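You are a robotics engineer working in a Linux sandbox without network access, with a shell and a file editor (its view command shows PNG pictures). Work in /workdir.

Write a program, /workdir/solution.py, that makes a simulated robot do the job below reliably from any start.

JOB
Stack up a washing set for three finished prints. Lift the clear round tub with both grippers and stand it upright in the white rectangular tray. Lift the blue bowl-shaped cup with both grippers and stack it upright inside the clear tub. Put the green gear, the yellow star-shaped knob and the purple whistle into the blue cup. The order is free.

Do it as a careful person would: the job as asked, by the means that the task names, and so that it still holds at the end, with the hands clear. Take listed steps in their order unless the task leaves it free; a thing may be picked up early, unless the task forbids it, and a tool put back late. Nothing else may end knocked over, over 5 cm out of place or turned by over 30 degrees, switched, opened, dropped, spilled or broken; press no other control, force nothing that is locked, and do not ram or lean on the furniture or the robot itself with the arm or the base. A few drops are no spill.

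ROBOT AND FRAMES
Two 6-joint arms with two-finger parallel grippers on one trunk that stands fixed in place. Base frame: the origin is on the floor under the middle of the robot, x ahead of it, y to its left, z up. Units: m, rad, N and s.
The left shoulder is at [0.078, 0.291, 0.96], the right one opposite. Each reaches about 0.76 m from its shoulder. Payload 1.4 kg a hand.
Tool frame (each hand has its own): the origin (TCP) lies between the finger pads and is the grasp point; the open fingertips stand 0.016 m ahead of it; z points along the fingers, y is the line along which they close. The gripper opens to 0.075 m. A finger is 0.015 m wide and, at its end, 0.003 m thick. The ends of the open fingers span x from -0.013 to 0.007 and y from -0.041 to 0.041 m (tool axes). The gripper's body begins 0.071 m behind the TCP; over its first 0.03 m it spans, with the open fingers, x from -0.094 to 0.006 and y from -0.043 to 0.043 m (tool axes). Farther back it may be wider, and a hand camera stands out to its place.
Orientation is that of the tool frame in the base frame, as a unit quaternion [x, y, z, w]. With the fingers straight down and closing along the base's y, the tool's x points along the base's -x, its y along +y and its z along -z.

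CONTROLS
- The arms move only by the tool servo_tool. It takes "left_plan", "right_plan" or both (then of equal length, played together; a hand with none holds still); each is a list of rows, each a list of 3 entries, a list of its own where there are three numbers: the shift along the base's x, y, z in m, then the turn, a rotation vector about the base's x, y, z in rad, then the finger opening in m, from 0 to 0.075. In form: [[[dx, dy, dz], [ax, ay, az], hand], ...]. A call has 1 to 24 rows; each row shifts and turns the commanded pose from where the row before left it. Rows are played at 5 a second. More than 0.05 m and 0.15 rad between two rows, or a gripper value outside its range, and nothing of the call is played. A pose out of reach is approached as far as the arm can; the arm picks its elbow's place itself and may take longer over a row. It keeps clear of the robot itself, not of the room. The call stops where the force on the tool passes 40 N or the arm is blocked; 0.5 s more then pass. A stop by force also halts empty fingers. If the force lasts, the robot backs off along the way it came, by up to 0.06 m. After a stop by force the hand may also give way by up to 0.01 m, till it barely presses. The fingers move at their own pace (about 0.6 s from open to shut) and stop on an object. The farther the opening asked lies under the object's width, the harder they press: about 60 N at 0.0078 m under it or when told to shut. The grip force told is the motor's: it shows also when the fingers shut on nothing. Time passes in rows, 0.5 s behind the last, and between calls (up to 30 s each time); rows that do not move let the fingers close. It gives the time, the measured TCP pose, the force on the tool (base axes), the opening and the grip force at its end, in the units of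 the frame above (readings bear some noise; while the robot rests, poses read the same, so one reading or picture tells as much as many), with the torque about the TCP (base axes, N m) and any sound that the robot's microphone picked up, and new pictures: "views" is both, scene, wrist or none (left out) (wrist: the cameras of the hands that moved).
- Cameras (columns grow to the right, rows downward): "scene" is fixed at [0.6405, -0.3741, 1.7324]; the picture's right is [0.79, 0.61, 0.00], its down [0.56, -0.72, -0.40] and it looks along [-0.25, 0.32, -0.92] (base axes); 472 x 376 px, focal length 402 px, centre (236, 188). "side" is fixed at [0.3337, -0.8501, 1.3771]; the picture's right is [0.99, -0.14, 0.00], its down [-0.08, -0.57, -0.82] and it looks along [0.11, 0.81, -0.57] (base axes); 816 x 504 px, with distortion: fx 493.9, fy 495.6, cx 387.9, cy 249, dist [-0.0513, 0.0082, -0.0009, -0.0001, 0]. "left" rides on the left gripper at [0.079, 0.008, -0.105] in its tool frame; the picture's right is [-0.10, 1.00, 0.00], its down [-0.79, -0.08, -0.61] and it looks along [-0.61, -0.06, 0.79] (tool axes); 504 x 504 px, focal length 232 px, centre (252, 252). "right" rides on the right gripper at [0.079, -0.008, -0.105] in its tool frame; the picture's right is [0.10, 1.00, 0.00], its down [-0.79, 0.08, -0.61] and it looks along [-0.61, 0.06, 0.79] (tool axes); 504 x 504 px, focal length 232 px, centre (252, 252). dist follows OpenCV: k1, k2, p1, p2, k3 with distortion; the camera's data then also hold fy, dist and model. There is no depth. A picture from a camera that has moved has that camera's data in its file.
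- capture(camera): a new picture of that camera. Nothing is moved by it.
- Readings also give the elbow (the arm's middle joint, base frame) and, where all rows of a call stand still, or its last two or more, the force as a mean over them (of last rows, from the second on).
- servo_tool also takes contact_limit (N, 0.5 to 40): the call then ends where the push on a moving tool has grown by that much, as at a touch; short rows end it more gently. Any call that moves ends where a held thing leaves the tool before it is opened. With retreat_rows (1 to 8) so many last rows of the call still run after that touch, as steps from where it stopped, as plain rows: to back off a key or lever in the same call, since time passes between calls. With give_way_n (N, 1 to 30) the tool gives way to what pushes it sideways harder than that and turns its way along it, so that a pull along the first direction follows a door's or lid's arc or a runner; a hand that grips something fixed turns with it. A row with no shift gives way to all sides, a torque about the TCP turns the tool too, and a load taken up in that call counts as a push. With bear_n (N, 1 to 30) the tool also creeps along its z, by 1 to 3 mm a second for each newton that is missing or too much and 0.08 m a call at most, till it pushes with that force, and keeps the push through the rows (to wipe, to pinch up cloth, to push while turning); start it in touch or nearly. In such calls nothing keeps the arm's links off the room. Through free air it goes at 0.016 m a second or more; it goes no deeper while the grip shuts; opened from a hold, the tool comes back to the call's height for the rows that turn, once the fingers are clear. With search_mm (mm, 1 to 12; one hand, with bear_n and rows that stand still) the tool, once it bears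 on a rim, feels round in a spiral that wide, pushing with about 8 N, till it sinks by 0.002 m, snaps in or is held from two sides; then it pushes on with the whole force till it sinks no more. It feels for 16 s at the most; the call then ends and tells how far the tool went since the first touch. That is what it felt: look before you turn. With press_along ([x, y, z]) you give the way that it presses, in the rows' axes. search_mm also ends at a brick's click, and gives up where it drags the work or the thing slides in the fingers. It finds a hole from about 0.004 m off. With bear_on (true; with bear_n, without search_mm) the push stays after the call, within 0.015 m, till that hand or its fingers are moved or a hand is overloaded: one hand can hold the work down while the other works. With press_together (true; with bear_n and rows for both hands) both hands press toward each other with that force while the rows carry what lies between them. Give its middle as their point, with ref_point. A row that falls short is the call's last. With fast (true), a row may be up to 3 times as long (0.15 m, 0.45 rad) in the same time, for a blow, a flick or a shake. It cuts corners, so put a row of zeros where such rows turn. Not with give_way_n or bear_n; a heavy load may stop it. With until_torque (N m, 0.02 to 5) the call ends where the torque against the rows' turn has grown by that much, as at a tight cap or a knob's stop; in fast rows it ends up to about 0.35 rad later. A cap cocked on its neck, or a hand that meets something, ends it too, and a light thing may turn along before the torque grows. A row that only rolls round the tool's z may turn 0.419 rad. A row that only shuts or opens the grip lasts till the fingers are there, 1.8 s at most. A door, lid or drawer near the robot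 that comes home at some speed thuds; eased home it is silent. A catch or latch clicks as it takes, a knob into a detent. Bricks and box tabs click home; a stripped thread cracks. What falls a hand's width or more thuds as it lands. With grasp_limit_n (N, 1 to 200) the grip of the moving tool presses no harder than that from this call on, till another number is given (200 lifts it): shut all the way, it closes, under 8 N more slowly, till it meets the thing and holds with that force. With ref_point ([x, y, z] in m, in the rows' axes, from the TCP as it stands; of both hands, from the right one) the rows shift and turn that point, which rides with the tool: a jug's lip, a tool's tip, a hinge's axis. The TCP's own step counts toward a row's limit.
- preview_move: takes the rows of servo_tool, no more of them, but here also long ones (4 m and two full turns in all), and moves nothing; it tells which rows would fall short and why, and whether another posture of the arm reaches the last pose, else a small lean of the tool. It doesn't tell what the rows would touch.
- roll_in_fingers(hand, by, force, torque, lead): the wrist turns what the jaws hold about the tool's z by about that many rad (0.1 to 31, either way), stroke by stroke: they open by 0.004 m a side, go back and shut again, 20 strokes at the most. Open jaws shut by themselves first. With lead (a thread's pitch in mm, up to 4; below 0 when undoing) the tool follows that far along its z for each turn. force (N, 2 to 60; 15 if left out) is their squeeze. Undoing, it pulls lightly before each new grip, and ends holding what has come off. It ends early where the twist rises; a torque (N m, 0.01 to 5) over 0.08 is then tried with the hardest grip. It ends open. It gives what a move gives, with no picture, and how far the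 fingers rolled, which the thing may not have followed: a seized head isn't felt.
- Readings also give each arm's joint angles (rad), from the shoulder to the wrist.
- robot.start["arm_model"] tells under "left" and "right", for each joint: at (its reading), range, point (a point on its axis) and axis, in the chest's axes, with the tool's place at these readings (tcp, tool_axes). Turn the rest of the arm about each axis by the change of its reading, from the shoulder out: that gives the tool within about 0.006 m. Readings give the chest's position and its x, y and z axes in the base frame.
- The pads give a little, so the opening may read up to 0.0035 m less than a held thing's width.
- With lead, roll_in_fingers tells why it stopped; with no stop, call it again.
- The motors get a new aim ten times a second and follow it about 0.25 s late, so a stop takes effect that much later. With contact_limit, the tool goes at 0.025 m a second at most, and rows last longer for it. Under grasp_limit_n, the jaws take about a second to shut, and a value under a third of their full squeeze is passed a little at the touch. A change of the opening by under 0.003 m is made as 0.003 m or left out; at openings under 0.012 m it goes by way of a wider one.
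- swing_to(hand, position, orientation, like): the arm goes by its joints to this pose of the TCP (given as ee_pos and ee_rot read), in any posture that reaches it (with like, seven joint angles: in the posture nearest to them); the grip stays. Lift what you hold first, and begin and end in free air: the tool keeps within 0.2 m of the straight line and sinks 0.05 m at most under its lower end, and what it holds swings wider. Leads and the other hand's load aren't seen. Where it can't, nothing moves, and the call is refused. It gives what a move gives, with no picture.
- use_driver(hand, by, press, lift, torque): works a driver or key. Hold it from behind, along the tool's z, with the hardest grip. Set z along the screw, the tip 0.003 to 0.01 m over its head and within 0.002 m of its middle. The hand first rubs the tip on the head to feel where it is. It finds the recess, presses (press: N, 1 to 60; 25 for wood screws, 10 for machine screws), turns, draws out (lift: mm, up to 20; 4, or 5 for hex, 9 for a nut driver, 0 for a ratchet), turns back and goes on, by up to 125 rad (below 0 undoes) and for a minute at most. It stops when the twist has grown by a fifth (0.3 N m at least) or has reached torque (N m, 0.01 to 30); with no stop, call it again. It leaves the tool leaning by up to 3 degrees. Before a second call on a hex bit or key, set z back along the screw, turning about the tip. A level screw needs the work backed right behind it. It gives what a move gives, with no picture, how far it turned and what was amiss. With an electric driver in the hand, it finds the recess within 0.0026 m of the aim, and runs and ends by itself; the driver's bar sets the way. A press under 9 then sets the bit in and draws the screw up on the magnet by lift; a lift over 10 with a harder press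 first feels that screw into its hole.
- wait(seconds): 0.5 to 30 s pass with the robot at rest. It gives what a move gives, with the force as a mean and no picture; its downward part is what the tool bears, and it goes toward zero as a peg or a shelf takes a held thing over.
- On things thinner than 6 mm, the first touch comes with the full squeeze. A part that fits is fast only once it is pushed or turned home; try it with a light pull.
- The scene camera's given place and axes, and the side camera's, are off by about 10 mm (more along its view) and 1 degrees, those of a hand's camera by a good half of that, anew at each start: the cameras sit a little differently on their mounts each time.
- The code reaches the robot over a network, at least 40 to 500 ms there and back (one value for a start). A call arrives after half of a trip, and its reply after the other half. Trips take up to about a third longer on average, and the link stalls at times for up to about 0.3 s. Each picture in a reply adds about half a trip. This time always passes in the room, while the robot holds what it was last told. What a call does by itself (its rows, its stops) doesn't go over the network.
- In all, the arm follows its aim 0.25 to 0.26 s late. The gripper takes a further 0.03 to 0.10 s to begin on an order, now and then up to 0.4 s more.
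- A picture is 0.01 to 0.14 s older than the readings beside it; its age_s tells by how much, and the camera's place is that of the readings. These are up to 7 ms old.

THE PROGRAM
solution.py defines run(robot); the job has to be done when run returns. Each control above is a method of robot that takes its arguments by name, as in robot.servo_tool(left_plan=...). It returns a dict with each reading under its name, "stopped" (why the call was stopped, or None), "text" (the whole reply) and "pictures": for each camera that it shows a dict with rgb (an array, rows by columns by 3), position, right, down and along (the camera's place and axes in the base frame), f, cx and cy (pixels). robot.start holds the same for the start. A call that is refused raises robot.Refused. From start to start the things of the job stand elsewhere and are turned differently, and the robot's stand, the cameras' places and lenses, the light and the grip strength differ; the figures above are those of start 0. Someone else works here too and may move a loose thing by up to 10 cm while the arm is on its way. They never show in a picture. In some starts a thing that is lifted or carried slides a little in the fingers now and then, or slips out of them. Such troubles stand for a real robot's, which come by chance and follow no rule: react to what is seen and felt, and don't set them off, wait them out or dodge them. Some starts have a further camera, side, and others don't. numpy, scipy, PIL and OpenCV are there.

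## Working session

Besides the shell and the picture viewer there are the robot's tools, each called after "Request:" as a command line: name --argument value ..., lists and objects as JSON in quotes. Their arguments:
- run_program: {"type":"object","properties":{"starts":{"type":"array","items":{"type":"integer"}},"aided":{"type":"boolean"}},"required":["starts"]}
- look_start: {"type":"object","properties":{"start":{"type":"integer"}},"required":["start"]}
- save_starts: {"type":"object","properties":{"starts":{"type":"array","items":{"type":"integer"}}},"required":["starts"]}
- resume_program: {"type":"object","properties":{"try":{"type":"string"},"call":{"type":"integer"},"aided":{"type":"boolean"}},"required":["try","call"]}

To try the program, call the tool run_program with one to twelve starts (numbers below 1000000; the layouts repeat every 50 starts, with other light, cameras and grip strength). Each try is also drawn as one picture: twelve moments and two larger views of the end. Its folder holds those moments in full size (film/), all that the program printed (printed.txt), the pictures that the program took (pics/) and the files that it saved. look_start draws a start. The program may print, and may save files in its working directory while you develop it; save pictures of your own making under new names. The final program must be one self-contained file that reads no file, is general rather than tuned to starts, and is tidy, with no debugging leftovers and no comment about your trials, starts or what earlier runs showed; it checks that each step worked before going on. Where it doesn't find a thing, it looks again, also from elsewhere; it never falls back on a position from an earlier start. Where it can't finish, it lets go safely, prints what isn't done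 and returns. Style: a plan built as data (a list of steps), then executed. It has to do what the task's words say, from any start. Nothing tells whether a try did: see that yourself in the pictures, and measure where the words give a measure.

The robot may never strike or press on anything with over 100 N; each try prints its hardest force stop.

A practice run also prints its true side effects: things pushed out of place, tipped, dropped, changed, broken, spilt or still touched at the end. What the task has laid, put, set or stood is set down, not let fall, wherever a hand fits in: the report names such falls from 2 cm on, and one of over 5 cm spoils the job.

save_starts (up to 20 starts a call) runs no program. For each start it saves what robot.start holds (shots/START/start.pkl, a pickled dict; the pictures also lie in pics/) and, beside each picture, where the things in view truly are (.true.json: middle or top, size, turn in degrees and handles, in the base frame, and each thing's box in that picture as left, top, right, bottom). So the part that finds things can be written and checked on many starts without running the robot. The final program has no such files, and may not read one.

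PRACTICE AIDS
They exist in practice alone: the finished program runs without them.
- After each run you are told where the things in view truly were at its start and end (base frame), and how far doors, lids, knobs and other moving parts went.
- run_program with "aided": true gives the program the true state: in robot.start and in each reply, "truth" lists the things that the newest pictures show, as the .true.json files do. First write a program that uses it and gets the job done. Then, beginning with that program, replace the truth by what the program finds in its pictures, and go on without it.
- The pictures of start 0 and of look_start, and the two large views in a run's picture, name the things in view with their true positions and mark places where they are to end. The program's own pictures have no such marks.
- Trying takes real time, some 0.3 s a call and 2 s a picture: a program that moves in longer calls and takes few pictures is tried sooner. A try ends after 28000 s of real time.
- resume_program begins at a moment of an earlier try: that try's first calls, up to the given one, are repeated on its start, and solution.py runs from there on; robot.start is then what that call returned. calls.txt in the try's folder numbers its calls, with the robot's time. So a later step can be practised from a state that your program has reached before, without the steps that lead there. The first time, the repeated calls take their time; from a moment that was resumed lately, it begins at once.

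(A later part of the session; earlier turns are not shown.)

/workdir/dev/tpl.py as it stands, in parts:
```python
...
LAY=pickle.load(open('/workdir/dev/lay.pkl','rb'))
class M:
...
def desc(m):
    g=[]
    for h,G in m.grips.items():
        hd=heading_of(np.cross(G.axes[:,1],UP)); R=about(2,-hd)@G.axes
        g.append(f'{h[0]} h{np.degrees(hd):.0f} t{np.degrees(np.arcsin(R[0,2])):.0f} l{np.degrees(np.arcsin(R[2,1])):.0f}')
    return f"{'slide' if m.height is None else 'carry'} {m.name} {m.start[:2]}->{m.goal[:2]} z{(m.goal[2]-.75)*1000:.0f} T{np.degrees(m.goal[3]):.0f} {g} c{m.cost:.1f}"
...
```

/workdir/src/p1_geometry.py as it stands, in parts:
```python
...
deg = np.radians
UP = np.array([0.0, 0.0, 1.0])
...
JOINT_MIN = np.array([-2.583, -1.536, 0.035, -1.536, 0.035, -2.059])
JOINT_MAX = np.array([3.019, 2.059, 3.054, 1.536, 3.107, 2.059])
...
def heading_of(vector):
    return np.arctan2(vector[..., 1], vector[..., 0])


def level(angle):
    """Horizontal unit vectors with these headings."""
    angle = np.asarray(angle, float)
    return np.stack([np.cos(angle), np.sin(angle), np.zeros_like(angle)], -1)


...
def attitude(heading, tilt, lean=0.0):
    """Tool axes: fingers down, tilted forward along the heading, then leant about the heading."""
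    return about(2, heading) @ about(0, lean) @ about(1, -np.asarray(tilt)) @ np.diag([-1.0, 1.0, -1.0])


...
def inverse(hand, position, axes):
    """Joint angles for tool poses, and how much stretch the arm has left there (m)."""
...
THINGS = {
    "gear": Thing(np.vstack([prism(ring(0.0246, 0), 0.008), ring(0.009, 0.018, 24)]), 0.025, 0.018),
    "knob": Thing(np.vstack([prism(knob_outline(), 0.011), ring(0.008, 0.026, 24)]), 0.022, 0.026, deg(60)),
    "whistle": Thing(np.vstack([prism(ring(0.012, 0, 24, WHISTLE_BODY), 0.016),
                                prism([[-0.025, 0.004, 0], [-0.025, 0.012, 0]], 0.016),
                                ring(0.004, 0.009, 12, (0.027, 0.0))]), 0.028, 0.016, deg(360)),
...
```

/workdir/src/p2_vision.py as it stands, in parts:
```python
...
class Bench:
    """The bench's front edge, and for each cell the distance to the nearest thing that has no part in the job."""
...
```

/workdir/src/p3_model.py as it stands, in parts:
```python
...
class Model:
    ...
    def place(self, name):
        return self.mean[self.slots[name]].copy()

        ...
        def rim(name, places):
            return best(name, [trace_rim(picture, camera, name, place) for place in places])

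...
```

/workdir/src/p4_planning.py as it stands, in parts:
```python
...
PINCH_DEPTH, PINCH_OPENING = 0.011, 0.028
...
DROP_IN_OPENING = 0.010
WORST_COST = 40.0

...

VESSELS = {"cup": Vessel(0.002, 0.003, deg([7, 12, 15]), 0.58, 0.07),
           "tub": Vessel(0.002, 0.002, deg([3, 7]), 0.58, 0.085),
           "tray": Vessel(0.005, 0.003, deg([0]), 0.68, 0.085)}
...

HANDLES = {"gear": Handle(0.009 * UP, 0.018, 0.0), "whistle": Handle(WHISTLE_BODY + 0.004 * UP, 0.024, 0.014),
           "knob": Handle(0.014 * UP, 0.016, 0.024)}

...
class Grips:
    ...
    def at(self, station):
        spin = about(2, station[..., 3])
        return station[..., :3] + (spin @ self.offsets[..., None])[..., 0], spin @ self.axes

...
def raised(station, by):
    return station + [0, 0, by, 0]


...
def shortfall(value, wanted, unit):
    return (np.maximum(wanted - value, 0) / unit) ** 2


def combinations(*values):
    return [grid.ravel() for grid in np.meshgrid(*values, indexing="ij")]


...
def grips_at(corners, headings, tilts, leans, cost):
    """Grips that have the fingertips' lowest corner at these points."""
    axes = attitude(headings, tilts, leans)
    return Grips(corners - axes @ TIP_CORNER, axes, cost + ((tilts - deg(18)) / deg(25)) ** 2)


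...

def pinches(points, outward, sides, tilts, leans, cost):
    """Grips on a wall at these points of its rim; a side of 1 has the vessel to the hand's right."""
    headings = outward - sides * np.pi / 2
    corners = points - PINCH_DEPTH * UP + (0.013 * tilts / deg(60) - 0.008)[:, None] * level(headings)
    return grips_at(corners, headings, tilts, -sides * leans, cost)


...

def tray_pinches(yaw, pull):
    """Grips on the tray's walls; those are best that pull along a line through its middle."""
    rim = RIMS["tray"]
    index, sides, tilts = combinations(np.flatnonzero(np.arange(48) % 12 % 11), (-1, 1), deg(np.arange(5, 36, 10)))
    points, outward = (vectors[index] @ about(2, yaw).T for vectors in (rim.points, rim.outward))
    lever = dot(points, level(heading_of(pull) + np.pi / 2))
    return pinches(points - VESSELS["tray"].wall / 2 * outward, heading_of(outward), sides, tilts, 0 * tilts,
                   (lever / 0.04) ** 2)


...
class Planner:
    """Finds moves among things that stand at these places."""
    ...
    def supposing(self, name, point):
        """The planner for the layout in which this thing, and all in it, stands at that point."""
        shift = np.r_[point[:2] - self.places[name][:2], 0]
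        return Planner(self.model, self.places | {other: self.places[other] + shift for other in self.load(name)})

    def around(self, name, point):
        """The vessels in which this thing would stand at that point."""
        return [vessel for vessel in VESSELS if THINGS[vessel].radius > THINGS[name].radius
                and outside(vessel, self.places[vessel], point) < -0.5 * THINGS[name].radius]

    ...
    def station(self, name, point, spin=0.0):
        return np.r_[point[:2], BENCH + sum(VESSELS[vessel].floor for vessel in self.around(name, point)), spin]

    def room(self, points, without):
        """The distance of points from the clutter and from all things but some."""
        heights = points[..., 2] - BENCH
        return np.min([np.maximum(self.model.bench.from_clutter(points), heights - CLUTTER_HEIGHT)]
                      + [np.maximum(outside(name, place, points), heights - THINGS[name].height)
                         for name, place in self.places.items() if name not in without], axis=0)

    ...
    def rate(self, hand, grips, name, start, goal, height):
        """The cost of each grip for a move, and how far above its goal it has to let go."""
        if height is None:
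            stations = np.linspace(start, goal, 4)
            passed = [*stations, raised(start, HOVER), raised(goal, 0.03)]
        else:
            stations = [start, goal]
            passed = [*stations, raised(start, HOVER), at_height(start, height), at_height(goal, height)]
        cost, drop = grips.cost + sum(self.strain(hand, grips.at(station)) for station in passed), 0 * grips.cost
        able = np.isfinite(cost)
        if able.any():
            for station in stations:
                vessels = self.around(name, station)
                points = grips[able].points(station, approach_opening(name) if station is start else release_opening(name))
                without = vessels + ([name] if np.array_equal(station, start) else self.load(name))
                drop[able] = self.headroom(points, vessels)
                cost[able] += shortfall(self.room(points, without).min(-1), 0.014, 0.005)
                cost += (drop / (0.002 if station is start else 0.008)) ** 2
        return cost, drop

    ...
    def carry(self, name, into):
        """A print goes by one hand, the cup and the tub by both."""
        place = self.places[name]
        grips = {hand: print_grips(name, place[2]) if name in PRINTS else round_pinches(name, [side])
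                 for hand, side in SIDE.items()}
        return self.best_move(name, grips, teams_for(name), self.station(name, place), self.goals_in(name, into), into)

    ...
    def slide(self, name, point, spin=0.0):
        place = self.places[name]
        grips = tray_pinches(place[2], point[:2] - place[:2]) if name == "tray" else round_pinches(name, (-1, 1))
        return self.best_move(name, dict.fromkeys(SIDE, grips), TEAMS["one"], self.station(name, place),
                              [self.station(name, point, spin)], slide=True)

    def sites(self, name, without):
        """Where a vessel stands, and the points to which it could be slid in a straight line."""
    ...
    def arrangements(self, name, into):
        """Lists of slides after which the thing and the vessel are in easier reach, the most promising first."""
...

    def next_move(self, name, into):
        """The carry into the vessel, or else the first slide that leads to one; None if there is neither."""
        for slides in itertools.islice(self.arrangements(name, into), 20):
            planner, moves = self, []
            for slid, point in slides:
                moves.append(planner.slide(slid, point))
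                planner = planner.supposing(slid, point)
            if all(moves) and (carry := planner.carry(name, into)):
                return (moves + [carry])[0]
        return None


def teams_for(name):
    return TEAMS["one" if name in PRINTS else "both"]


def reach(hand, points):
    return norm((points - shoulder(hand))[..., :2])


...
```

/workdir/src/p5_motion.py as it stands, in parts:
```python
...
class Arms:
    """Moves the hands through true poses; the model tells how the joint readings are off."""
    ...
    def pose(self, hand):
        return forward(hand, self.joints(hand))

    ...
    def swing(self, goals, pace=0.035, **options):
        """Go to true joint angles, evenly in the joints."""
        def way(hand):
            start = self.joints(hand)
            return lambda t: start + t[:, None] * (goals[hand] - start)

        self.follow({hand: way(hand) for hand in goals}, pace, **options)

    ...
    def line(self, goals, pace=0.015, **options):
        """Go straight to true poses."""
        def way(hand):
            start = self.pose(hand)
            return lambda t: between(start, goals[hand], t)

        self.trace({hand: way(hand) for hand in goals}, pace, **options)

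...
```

View /workdir/v/a.png

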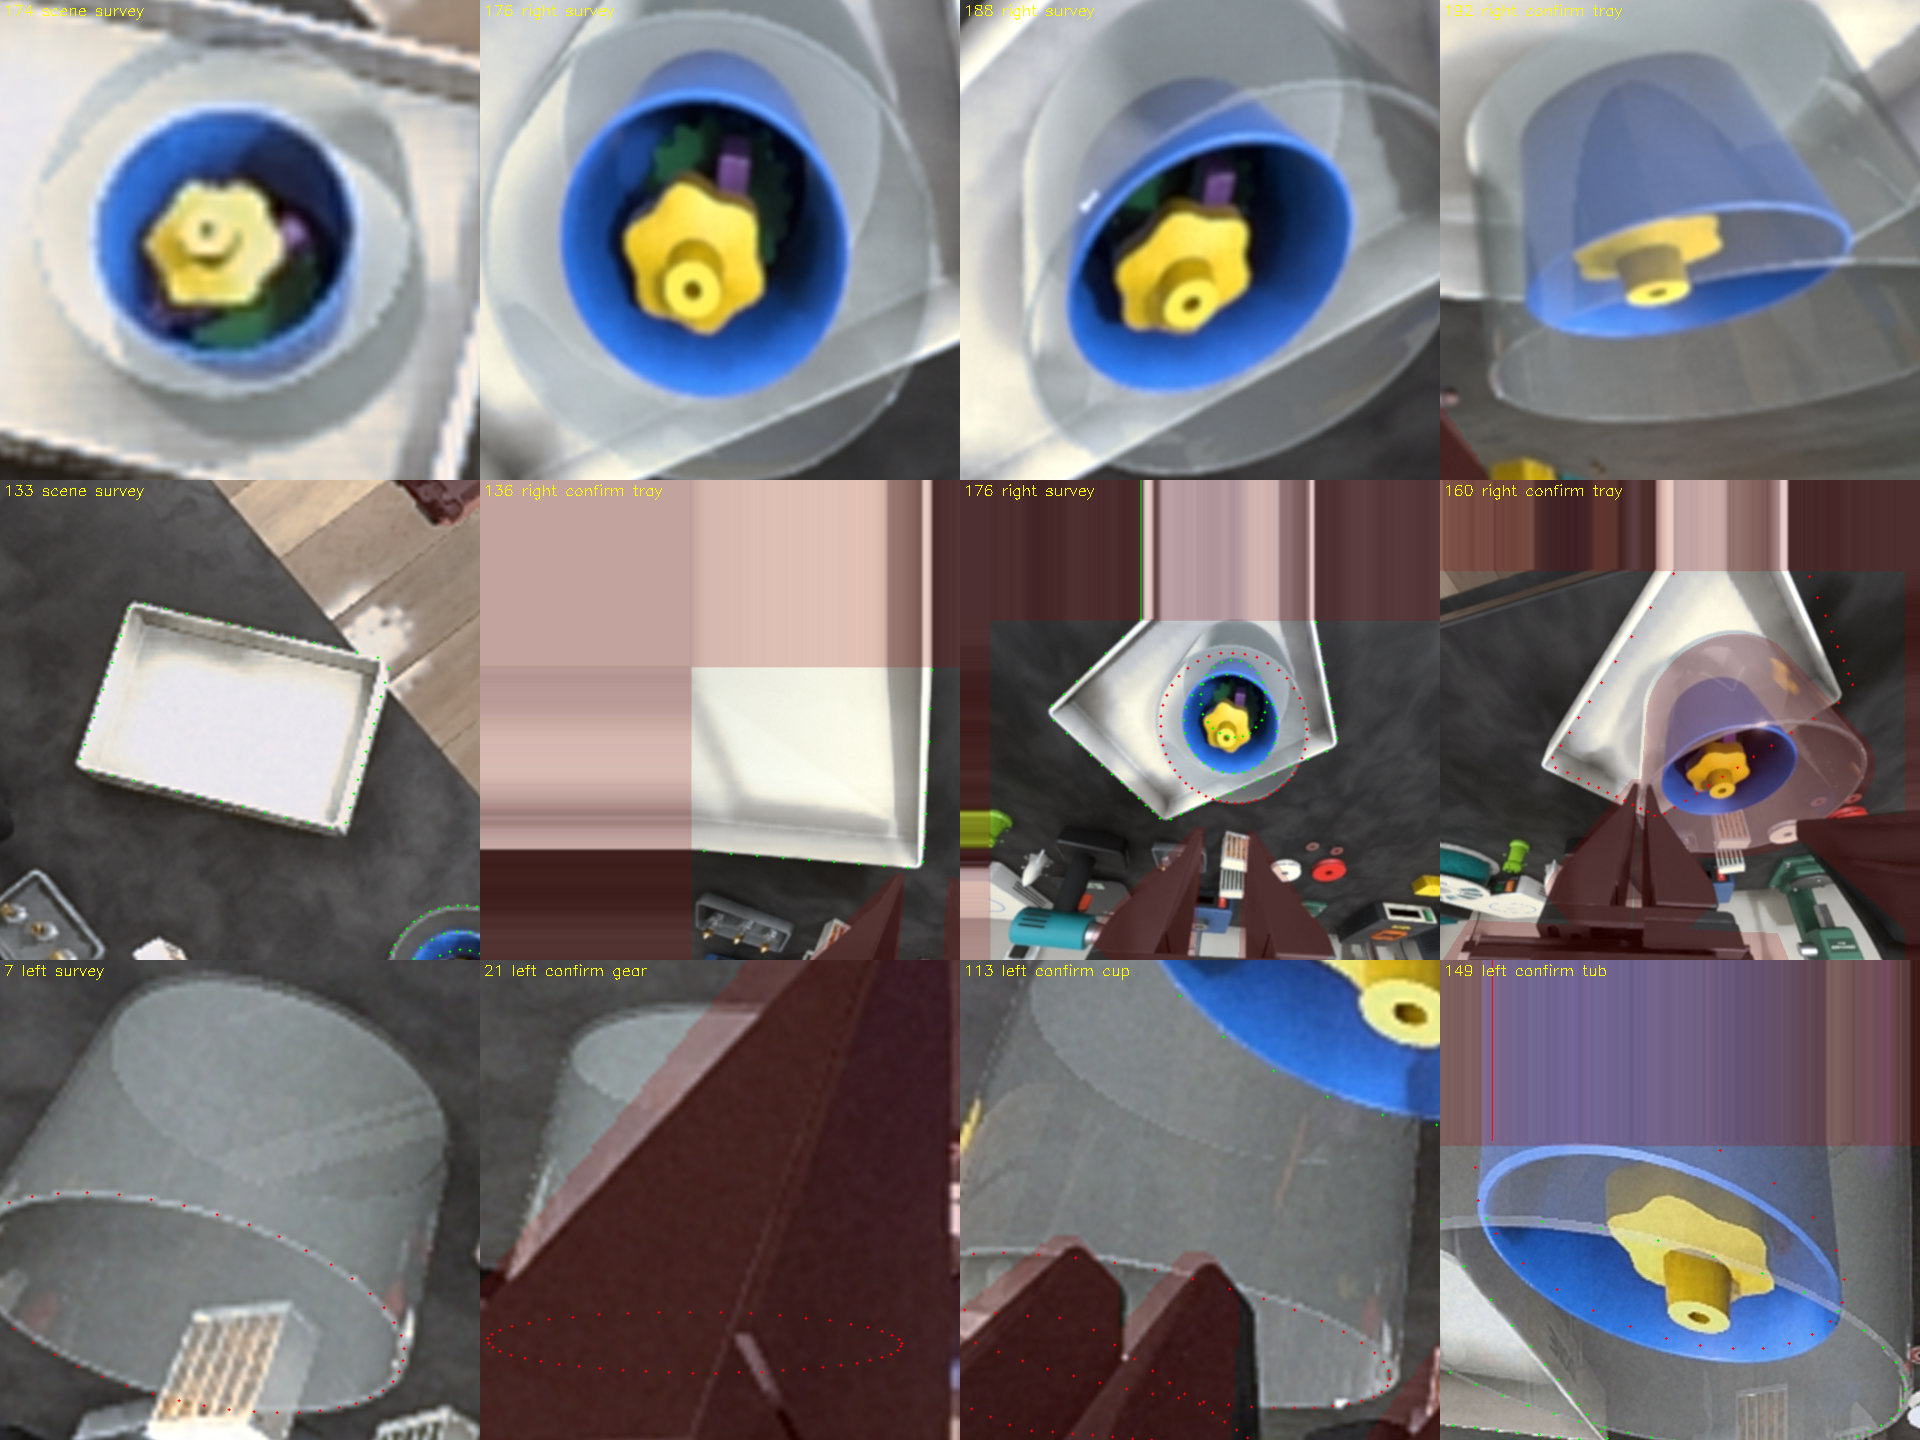

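```bash
cd /workdir && python3 - <<'EOF'
p='/workdir/src/p4_planning.py'; s=open(p).read()
s=s.replace("WORST_COST = 40.0","EASY_COST, SLIDE_COST, WORST_COST = 9.0, 4.0, 120.0")
s=s.replace('deg([7, 12, 15]), 0.58','deg([7, 12, 15]), 0.56').replace("0.016, 0.024)}","0.016, 0.03)}").replace("0.024, 0.014)","0.024, 0.016)")
s=s.replace("< -0.5 * THINGS[name].radius]","< -0.75 * THINGS[name].radius]")
a=s.index("def pinches("); b=s.index("def tray_pinches")
s=s[:a]+'''def pinches(points, headings, sides, tilts, leans, cost):
    """Grips on a wall at these points of its rim; a side of 1 has the vessel to the hand's right."""
    corners = points - PINCH_DEPTH * UP + (0.013 * tilts / deg(60) - 0.008)[:, None] * level(headings)
    return grips_at(corners, headings, tilts, -sides * leans, cost)


def round_pinches(name, sides, leans, skews=(0.0,)):
    """Grips along a round rim. A skewed one reaches farther, and draws the vessel in line as it shuts."""
    thing = THINGS[name]
    headings, sides, tilts, lean, skews = combinations(deg(np.arange(-90, 91, 7.5)), sides, deg(np.arange(10, 69, 5)),
                                                       leans, skews)
    points = (thing.radius - 0.0015) * level(headings + sides * (np.pi / 2 + skews)) + thing.height * UP
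    return pinches(points, headings, sides, tilts, lean, ((lean - leans[0]) / deg(8)) ** 2 + (skews / deg(8)) ** 2)


'''+s[b:]
s=s.replace('''heading_of(outward), sides, tilts, 0 * tilts,
                   (lever''','''heading_of(outward) - sides * np.pi / 2, sides, tilts,
                   0 * tilts, (lever''')
s=s.replace('''else round_pinches(name, [side])''','''else round_pinches(name, [side], VESSELS[name].leans)''')
s=s.replace('''        grips = tray_pinches(place[2], point[:2] - place[:2]) if name == "tray" else round_pinches(name, (-1, 1))
''','''        grips = (tray_pinches(place[2], point[:2] - place[:2]) if name == "tray"
                 else round_pinches(name, (-1, 1), VESSELS[name].leans[:1], deg([0, 18, 33])))
''')
s=s.replace('''                cost[able] += shortfall(self.room(points, without).min(-1), 0.014, 0.005)
                cost += (drop / (0.002 if station is start else 0.008)) ** 2
''','''                room = self.room(points, without).min(-1)
                cost[able] += np.where(room < -0.002, np.inf, shortfall(room, 0.014, 0.004))
                cost += (drop / (0.001 if station is start else 0.012)) ** 2 + np.maximum(drop - 0.015, 0) / 0.0007
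''')
a=s.index("    def next_move"); b=s.index("def teams_for")
s=s[:a]+'''    def sequences(self, name, into):
        """Feasible lists of moves: some slides, then the carry into the vessel."""
        for slides in itertools.islice(self.arrangements(name, into), 25):
            planner, moves = self, []
            for slid, point in slides:
                moves.append(planner.slide(slid, point))
                planner = planner.supposing(slid, point)
            if slides and all(moves) and (carry := planner.carry(name, into)):
                yield moves + [carry]

    def next_move(self, name, into):
        """The carry into the vessel, or a slide that makes it easier; None if there is neither."""
        direct = self.carry(name, into)
        if direct and direct.cost < EASY_COST:
            return direct
        options = [[direct]] * bool(direct) + list(itertools.islice(self.sequences(name, into), 3))
        return min(options, key=lambda moves: sum(move.cost + SLIDE_COST for move in moves), default=[None])[0]


'''+s[b:]
open(p,'w').write(s)
EOF
time python3 dev/tpl.py | cut -c1-140
```

```text
start 0
   carry gear [0.426 0.104]->[0.563 0.195] z3 T0 ['l h-50 t20 l0'] c0.0 0.2s
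   carry whistle [0.448 0.211]->[0.563 0.195] z19 T0 ['l h-30 t20 l0'] c0.0 0.1s
   carry knob [ 0.452 -0.121]->[0.563 0.195] z33 T0 ['l h-50 t30 l0'] c0.4 0.1s
   slide cup [0.563 0.195]->[0.47 0.14] z0 T0 ['l h-90 t20 l7'] c0.0 3.6s
   carry cup [0.47 0.14]->[0.536 0.018] z18 T0 ['l h-7 t20 l-12', 'r h7 t35 l7'] c6.5 0.8s
   slide tray [ 0.526 -0.364]->[ 0.485 -0.205] z0 T0 ['r h-0 t15 l0'] c0.1 1.6s
   carry tub [0.531 0.018]->[ 0.45  -0.205] z3 T0 ['l h-22 t40 l-7', 'r h-7 t25 l3'] c1.2 0.4s
   slide tray [ 0.485 -0.205]->[ 0.526 -0.364] z0 T0 ['r h-0 t15 l0'] c2.1
start 1
   NONE gear
   NONE whistle
   NONE knob
   NONE cup
   slide tub [ 0.736 -0.006]->[0.635 0.035] z0 T0 ['r h0 t65 l3'] c8.6 1.0s
   slide tray [ 0.664 -0.238]->[ 0.59  -0.175] z0 T0 ['r h-7 t35 l0'] c3.3 1.1s
   carry tub [0.635 0.035]->[ 0.594 -0.14 ] z3 T0 ['l h-15 t55 l-3', 'r h0 t50 l3'] c4.0 0.2s
   slide tray [ 0.59  -0.175]->[ 0.664 -0.238] z0 T0 ['r h-7 t35 l0'] c3.3
start 2
   slide cup [0.659 0.158]->[0.605 0.11 ] z0 T0 ['l h-60 t35 l7'] c0.5 0.8s
   carry gear [0.521 0.046]->[0.605 0.11 ] z9 T0 ['l h-20 t30 l0'] c0.6 0.1s
   carry whistle [0.553 0.179]->[0.609 0.111] z25 T-45 ['l h40 t30 l0'] c1.4 0.1s
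   carry knob [ 0.497 -0.027]->[0.605 0.11 ] z33 T0 ['l h-40 t35 l0'] c0.5 0.1s
   slide cup [0.605 0.11 ]->[0.5   0.095] z0 T0 ['l h-82 t25 l7'] c0.1 3.1s
   slide tub [ 0.692 -0.01 ]->[ 0.5   -0.055] z0 T0 ['r h0 t55 l3'] c2.4 2.8s
   carry cup [0.5   0.095]->[ 0.505 -0.056] z19 T15 ['l h-30 t35 l-7', 'r h-7 t25 l12'] c7.8 0.9s
   carry tub [ 0.5   -0.055]->[ 0.534 -0.217] z3 T0 ['l h-22 t55 l-7', 'r h-7 t20 l3'] c2.9 0.4s
start 3
   slide cup [0.66  0.132]->[0.605 0.17 ] z0 T0 ['l h-53 t35 l7'] c0.5 0.9s
   carry gear [0.513 0.124]->[0.605 0.17 ] z9 T0 ['l h-40 t30 l0'] c0.5 0.1s
   carry whistle [0.594 0.256]->[0.605 0.17 ] z26 T22 ['l h-70 t35 l0'] c3.6 0.1s
   carry knob [0.548 0.031]->[0.605 0.17 ] z33 T0 ['l h-40 t30 l0'] c0.2 0.1s
   slide cup [0.605 0.17 ]->[0.5   0.095] z0 T0 ['l h-90 t20 l7'] c0.0 2.5s
   slide tub [ 0.611 -0.044]->[ 0.575 -0.025] z0 T0 ['r h-15 t35 l3'] c0.5 2.7s
   carry cup [0.5   0.095]->[ 0.58  -0.025] z21 T0 ['l h-15 t35 l-12', 'r h7 t35 l7'] c12.7 3.3s
   carry tub [ 0.575 -0.025]->[ 0.395 -0.101] z3 T0 ['l h-7 t35 l-7', 'r h7 t30 l3'] c1.1 0.4s
start 4
   carry gear [0.466 0.017]->[0.593 0.072] z9 T0 ['l h-20 t30 l0'] c0.8 0.1s
   carry whistle [0.433 0.18 ]->[0.597 0.072] z21 T-22 ['l h10 t30 l0'] c0.5 0.1s
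   carry knob [ 0.478 -0.058]->[0.593 0.072] z33 T0 ['l h-50 t35 l0'] c0.5 0.1s
   slide cup [0.593 0.072]->[0.515 0.065] z0 T0 ['l h-82 t25 l7'] c0.1 3.0s
   slide tub [ 0.577 -0.066]->[ 0.485 -0.1  ] z0 T0 ['r h-38 t25 l3'] c0.1 3.7s
   carry cup [0.515 0.065]->[ 0.49  -0.101] z18 T15 ['l h-38 t35 l-7', 'r h-22 t20 l12'] c6.4 0.8s
   slide tray [ 0.511 -0.43 ]->[ 0.47 -0.28] z0 T0 ['r h13 t15 l0'] c0.0 1.9s
   carry tub [ 0.485 -0.1  ]->[ 0.436 -0.288] z3 T0 ['l h-38 t60 l-3', 'r h-22 t20 l3'] c3.0 0.5s
   slide tray [ 0.47 -0.28]->[ 0.511 -0.43 ] z0 T0 ['r h13 t15 l0'] c1.9
start 5
   carry gear [ 0.468 -0.029]->[0.635 0.16 ] z21 T0 ['l h-20 t35 l0'] c6.9 0.1s
   carry whistle [0.529 0.104]->[0.639 0.161] z27 T-22 ['l h40 t35 l0'] c1.2 0.1s
   carry knob [ 0.466 -0.123]->[0.635 0.16 ] z33 T0 ['l h-30 t35 l0'] c0.5 0.1s
   slide cup [0.635 0.16 ]->[0.5   0.095] z0 T0 ['l h-75 t30 l7'] c0.2 3.0s
   slide tub [ 0.666 -0.016]->[ 0.53 -0.04] z0 T0 ['r h0 t50 l3'] c1.6 2.9s
   carry cup [0.5   0.095]->[ 0.535 -0.04 ] z19 T15 ['l h-30 t35 l-7', 'r h-7 t25 l12'] c8.0 0.7s
   slide tray [ 0.583 -0.344]->[ 0.545 -0.235] z0 T0 ['r h36 t15 l0'] c0.0 1.6s
   carry tub [ 0.53 -0.04]->[ 0.517 -0.255] z3 T0 ['l h-22 t60 l-7', 'r h-7 t20 l3'] c3.6 0.4s
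   slide tray [ 0.545 -0.235]->[ 0.583 -0.344] z0 T0 ['r h36 t15 l0'] c0.6
start 6
   carry gear [0.424 0.106]->[0.619 0.332] z9 T0 ['l h-20 t30 l0'] c0.5 0.1s
   carry whistle [0.437 0.181]->[0.619 0.332] z19 T-45 ['l h80 t30 l0'] c0.8 0.1s
   carry knob [0.535 0.011]->[0.619 0.332] z33 T0 ['l h-20 t30 l0'] c0.2 0.1s
   slide cup [0.619 0.332]->[0.44 0.17] z0 T0 ['l h-75 t20 l7'] c0.0 3.3s
   slide tub [0.667 0.057]->[0.5  0.05] z0 T0 ['l h7 t45 l-3'] c1.2 3.1s
   carry cup [0.44 0.17]->[0.505 0.05 ] z17 T0 ['l h-0 t10 l-12', 'r h15 t35 l7'] c4.3 0.9s
   carry tub [0.5  0.05]->[ 0.521 -0.115] z3 T0 ['l h-0 t35 l-7', 'r h15 t25 l3'] c0.9 0.4s
start 7
   carry gear [ 0.51  -0.039]->[0.654 0.241] z21 T0 ['l h-10 t35 l0'] c6.9 0.1s
   carry whistle [0.478 0.151]->[0.654 0.241] z26 T22 ['l h-40 t35 l0'] c1.3 0.1s
   slide cup [0.654 0.241]->[ 0.545 -0.025] z0 T0 ['l h-60 t30 l7'] c0.2 0.6s
   carry knob [ 0.569 -0.166]->[ 0.545 -0.025] z33 T0 ['r h0 t30 l0'] c0.2 0.1s
   slide cup [ 0.545 -0.025]->[0.545 0.095] z0 T0 ['l h-82 t25 l7'] c0.1 2.8s
   slide tub [ 0.67 -0.11]->[ 0.56 -0.04] z0 T0 ['r h-30 t45 l3'] c1.2 2.2s
   carry cup [0.545 0.095]->[ 0.565 -0.04 ] z21 T15 ['l h-30 t35 l-7', 'r h-7 t35 l12'] c14.1 2.7s
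   slide tray [ 0.574 -0.311]->[ 0.56 -0.22] z0 T0 ['r h4 t15 l0'] c0.0 1.4s
   carry tub [ 0.56 -0.04]->[ 0.525 -0.223] z3 T0 ['l h-22 t55 l-7', 'r h-7 t25 l3'] c2.9 0.3s
   slide tray [ 0.56 -0.22]->[ 0.574 -0.311] z0 T0 ['r h4 t25 l0'] c4.5
start 9
   slide cup [0.646 0.128]->[0.605 0.14 ] z0 T0 ['l h-68 t35 l7'] c0.5 0.8s
   carry gear [0.503 0.009]->[0.605 0.14 ] z9 T0 ['l h-30 t30 l0'] c0.5 0.1s
   carry whistle [0.488 0.186]->[0.609 0.141] z20 T0 ['l h0 t25 l0'] c0.2 0.1s
   carry knob [ 0.485 -0.166]->[0.605 0.14 ] z41 T0 ['l h-60 t45 l0'] c1.6 0.1s
   slide cup [0.605 0.14 ]->[0.545 0.08 ] z0 T0 ['l h-82 t20 l7'] c0.0 2.6s
   slide tub [ 0.654 -0.078]->[ 0.56  -0.055] z0 T0 ['r h53 t40 l-3'] c0.8 2.2s
   carry cup [0.545 0.08 ]->[ 0.56  -0.055] z20 T30 ['l h-38 t35 l-7', 'r h0 t35 l7'] c16.6 2.7s
   slide tray [ 0.625 -0.426]->[ 0.56  -0.265] z0 T0 ['r h3 t15 l0'] c0.0 1.5s
   carry tub [ 0.56  -0.055]->[ 0.558 -0.23 ] z7 T15 ['l h-38 t65 l-3', 'r h-22 t20 l3'] c4.0 0.3s
   slide tray [ 0.56  -0.265]->[ 0.625 -0.426] z0 T0 ['r h3 t25 l0'] c0.1
start 12
   carry gear [0.422 0.109]->[0.586 0.128] z3 T0 ['l h-40 t25 l0'] c0.1 0.2s
   carry whistle [0.562 0.021]->[0.586 0.128] z26 T0 ['l h-30 t35 l0'] c0.9 0.1s
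   carry knob [ 0.421 -0.156]->[0.586 0.128] z33 T0 ['l h-60 t35 l0'] c0.5 0.1s
   slide cup [0.586 0.128]->[0.5  0.08] z0 T0 ['l h-90 t20 l7'] c0.0 3.5s
   slide tub [ 0.596 -0.109]->[ 0.5   -0.085] z0 T0 ['r h-38 t25 l3'] c0.1 3.3s
   carry cup [0.5  0.08]->[ 0.505 -0.086] z18 T15 ['l h-30 t35 l-7', 'r h-15 t20 l12'] c6.4 0.7s
   slide tray [ 0.521 -0.368]->[ 0.5  -0.31] z0 T0 ['r h37 t15 l0'] c0.0 2.1s
   carry tub [ 0.5   -0.085]->[ 0.479 -0.282] z3 T0 ['l h-30 t60 l-7', 'r h-15 t20 l3'] c3.5 0.4s
   slide tray [ 0.5  -0.31]->[ 0.521 -0.368] z0 T0 ['r h37 t25 l0'] c0.1
start 13
   carry gear [0.508 0.025]->[0.588 0.248] z3 T0 ['l h-40 t25 l0'] c0.1 0.1s
   carry whistle [0.591 0.068]->[0.588 0.248] z26 T0 ['l h-10 t35 l0'] c0.8 0.1s
   carry knob [ 0.445 -0.141]->[0.588 0.248] z33 T0 ['l h-60 t35 l0'] c0.5 0.1s
   slide cup [0.588 0.248]->[0.515 0.08 ] z0 T0 ['l h-90 t20 l7'] c0.0 2.7s
   slide tub [ 0.565 -0.106]->[ 0.545 -0.055] z0 T0 ['r h-60 t20 l3'] c0.0 3.1s
   carry cup [0.515 0.08 ]->[ 0.55  -0.056] z19 T30 ['l h-45 t35 l-7', 'r h-22 t25 l12'] c8.5 0.7s
   slide tray [ 0.53  -0.348]->[ 0.515 -0.235] z0 T0 ['r h-25 t15 l0'] c0.0 1.7s
   carry tub [ 0.545 -0.055]->[ 0.483 -0.22 ] z3 T0 ['l h-22 t50 l-3', 'r h-7 t20 l3'] c1.8 0.4s
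   slide tray [ 0.515 -0.235]->[ 0.53  -0.348] z0 T0 ['r h-25 t15 l0'] c0.2
start 17
   carry gear [0.479 0.184]->[0.519 0.346] z3 T0 ['l h-80 t20 l0'] c0.0 0.3s
   carry whistle [0.627 0.227]->[0.519 0.346] z26 T0 ['l h30 t35 l0'] c1.9 0.1s
   carry knob [ 0.51  -0.041]->[0.519 0.346] z33 T0 ['l h-50 t30 l0'] c0.2 0.1s
   slide tub [0.646 0.073]->[ 0.53 -0.04] z0 T0 ['l h-60 t40 l3'] c0.8 3.0s
   slide cup [0.519 0.346]->[0.515 0.095] z0 T0 ['l h-90 t20 l7'] c0.0 2.9s
   carry cup [0.515 0.095]->[ 0.535 -0.04 ] z20 T30 ['l h-45 t35 l-7', 'r h-7 t35 l7'] c9.9 3.2s
   carry tub [ 0.53 -0.04]->[ 0.517 -0.23 ] z3 T0 ['l h-22 t55 l-7', 'r h-7 t20 l3'] c2.8 0.4s
real	1m47.757s
user	1m45.778s
sys	0m1.130s
```

```bash
cd /workdir && cat > /tmp/d1.py <<'EOF'
import sys; sys.path[:0]=['/workdir/dev']
from tpl import *
pl,b=LAY[1]; m=M(); m.bench=Bench(*b); P=Planner(m,dict(pl)); print(pl)
S=P.sites('cup',[]); print(len(S),S[:,:2].T, reach('left',S[0]))
g=round_pinches('cup',(-1,1),deg([7]),deg([0,18,33])); st=P.station('cup',pl['cup'])
for up in (0,.04,.06):
    q,sl=inverse('left',*g.at(raised(st,up))); ok=np.minimum(q-JOINT_MIN,JOINT_MAX-q).min(-1)>.04
    i=np.argmax(np.where(ok,sl,-1)); print(up,sl[i],q[i],g.cost[i], sl.max())
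for a in itertools.islice(P.arrangements('gear','cup'),5): print(a,[P.slide(*x) and desc(P.slide(*x)) for x in a])
EOF
python3 /tmp/d1.py
```

```text
{'cup': array([0.807, 0.162, 0.302]), 'whistle': array([0.574, 0.091, 2.555]), 'knob': array([ 0.616, -0.011,  0.41 ]), 'tub': array([ 0.736, -0.006,  0.236]), 'gear': array([0.713, 0.226, 0.526]), 'tray': array([ 0.664, -0.238,  1.451])}
7 [[0.807 0.665 0.665 0.665 0.68  0.68  0.695]
 [0.162 0.095 0.11  0.125 0.11  0.125 0.11 ]] 0.7591917838007516
0 0.011071733584061993 [ 0.188  1.383  0.655 -0.021  1.808  0.247] 20.550025 0.011071733584061993
0.04 0.010092175123732727 [0.188 1.313 0.636 0.067 1.808 0.247] 20.550025 0.010092175123732727
0.06 0.0084202069201883 [0.188 1.291 0.602 0.124 1.808 0.247] 20.550025 0.0084202069201883
[('cup', array([0.665, 0.125, 0.75 ]))] [None]
[('cup', array([0.665, 0.095, 0.75 ]))] [None]
[('cup', array([0.695, 0.11 , 0.75 ]))] [None]
[] []
```

```bash
cd /workdir && cat > dev/exp_reach.py <<'EOF'
class M:
    def joint_error(s,h): return np.zeros(6)
def run(robot):
    A=Arms(robot,M()); h='left'
    R=attitude(0.0,deg(65))
    A.swing({h:inverse(h,np.array([.7,.3,.95]),R)[0]})
    for sl in (.012,.009,.006,.004,.002,.001):
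        p=np.array([.7,.3,.95]); 
        for _ in range(4): p[0]+=inverse(h,p,R)[1]-sl
        try: A.line({h:(p,R)},pace=.005); why=''
        except Setback as e: why=str(e)+A.reading['text'][:200]
        print(sl,((A.pose(h)[0]-p)*1000).round(1),inverse(h,*A.pose(h))[1].round(4),A.reading['time_s'],why)
EOF
cat src/p1_geometry.py src/p5_motion.py dev/exp_reach.py > solution.py
```

```text
(no output)
```

Request:
run_program --starts '[1]' --aided true

```text
start 1: the program ran to its end; ended at 14 s after 7 calls; force stops 0; side effects: none; picture: runs/012_start1/film.png
truly, at the start (base frame, m): wash tub middle [0.73, 0.003, 0.795], turned -102.0 degrees; done output tray top [0.658, -0.232, 0.753], turned 83.0 degrees; weighing cup middle [0.8, 0.173, 0.78], turned -86.0 degrees; wash tub top [0.73, 0.003, 0.752], turned -102.0 degrees; printed gear middle [0.705, 0.237, 0.759], turned 54.0 degrees; printed knob middle [0.607, -0.002, 0.763], turned -123.0 degrees; printed whistle middle [0.566, 0.1, 0.758], turned 146.0 degrees
truly, at the end (base frame, m): wash tub middle [0.73, 0.003, 0.795], turned -102.0 degrees; done output tray top [0.658, -0.232, 0.753], turned 83.0 degrees; weighing cup middle [0.8, 0.173, 0.78], turned -86.0 degrees; wash tub top [0.73, 0.003, 0.752], turned -102.0 degrees; printed gear middle [0.705, 0.237, 0.759], turned 54.0 degrees; printed knob middle [0.607, -0.002, 0.763], turned -123.0 degrees; printed whistle middle [0.566, 0.1, 0.758], turned 146.0 degrees; printed housing middle [0.83, 0.265, 0.762], turned -90.0 degrees; printed housing middle [0.83, 0.35, 0.762], turned -90.0 degrees; insert press power switch middle [0.935, 0.345, 0.785], turned to -7.0 degrees (shut -7.0, open 7.0);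 plastic scraper middle [0.78, 0.482, 0.758], turned 100.0 degrees; filament dryer material dial middle [0.93, 0.467, 0.81], turned to 0.0 degrees (shut 0.0, open 120.0); insert press handle middle [1.047, 0.29, 0.985], slid to -0.0 (shut 0.0, open 0.032); ball bearing middle [0.838, 0.085, 0.753], turned 0.0 degrees; red roller wheel crush rib middle [0.903, 0.1, 0.761], slid to 0.0 (shut 0.0, open 0.006); roller wheel middle [0.903, 0.1, 0.757], turned 0.0 degrees
truly, parts that move: insert press power switch turns from -7 (shut) to 7 (open) degrees: -7 at the start, -7 to -7 on the way, -7 at the end; filament dryer material dial turns from 0 (shut) to 120 (open) degrees: 0 at the start, 0 to 0 on the way, 0 at the end; red roller wheel crush rib slides from 0 (shut) to 6 (open) mm: 0 at the start, 0 to 0 on the way, 0 at the end; insert press handle slides from 0 (shut) to 32 (open) mm: -0 at the start, -0 to -0 on the way, -0 at the end
0.012 [-0.1 -0.3  0. ] 0.0117 8.6 
0.009 [-0.5  1.1  0.5] 0.0101 9.6 
0.006 [-0.8 -0.3 -1.7] 0.0075 10.7 
0.004 [-0.5  1.1 -5. ] 0.0044 11.8 
0.002 [-0.6 -0.3 -3.1] 0.0028 13.0 
0.001 [-0.4  1.1  0.4] 0.0017 14.1
```

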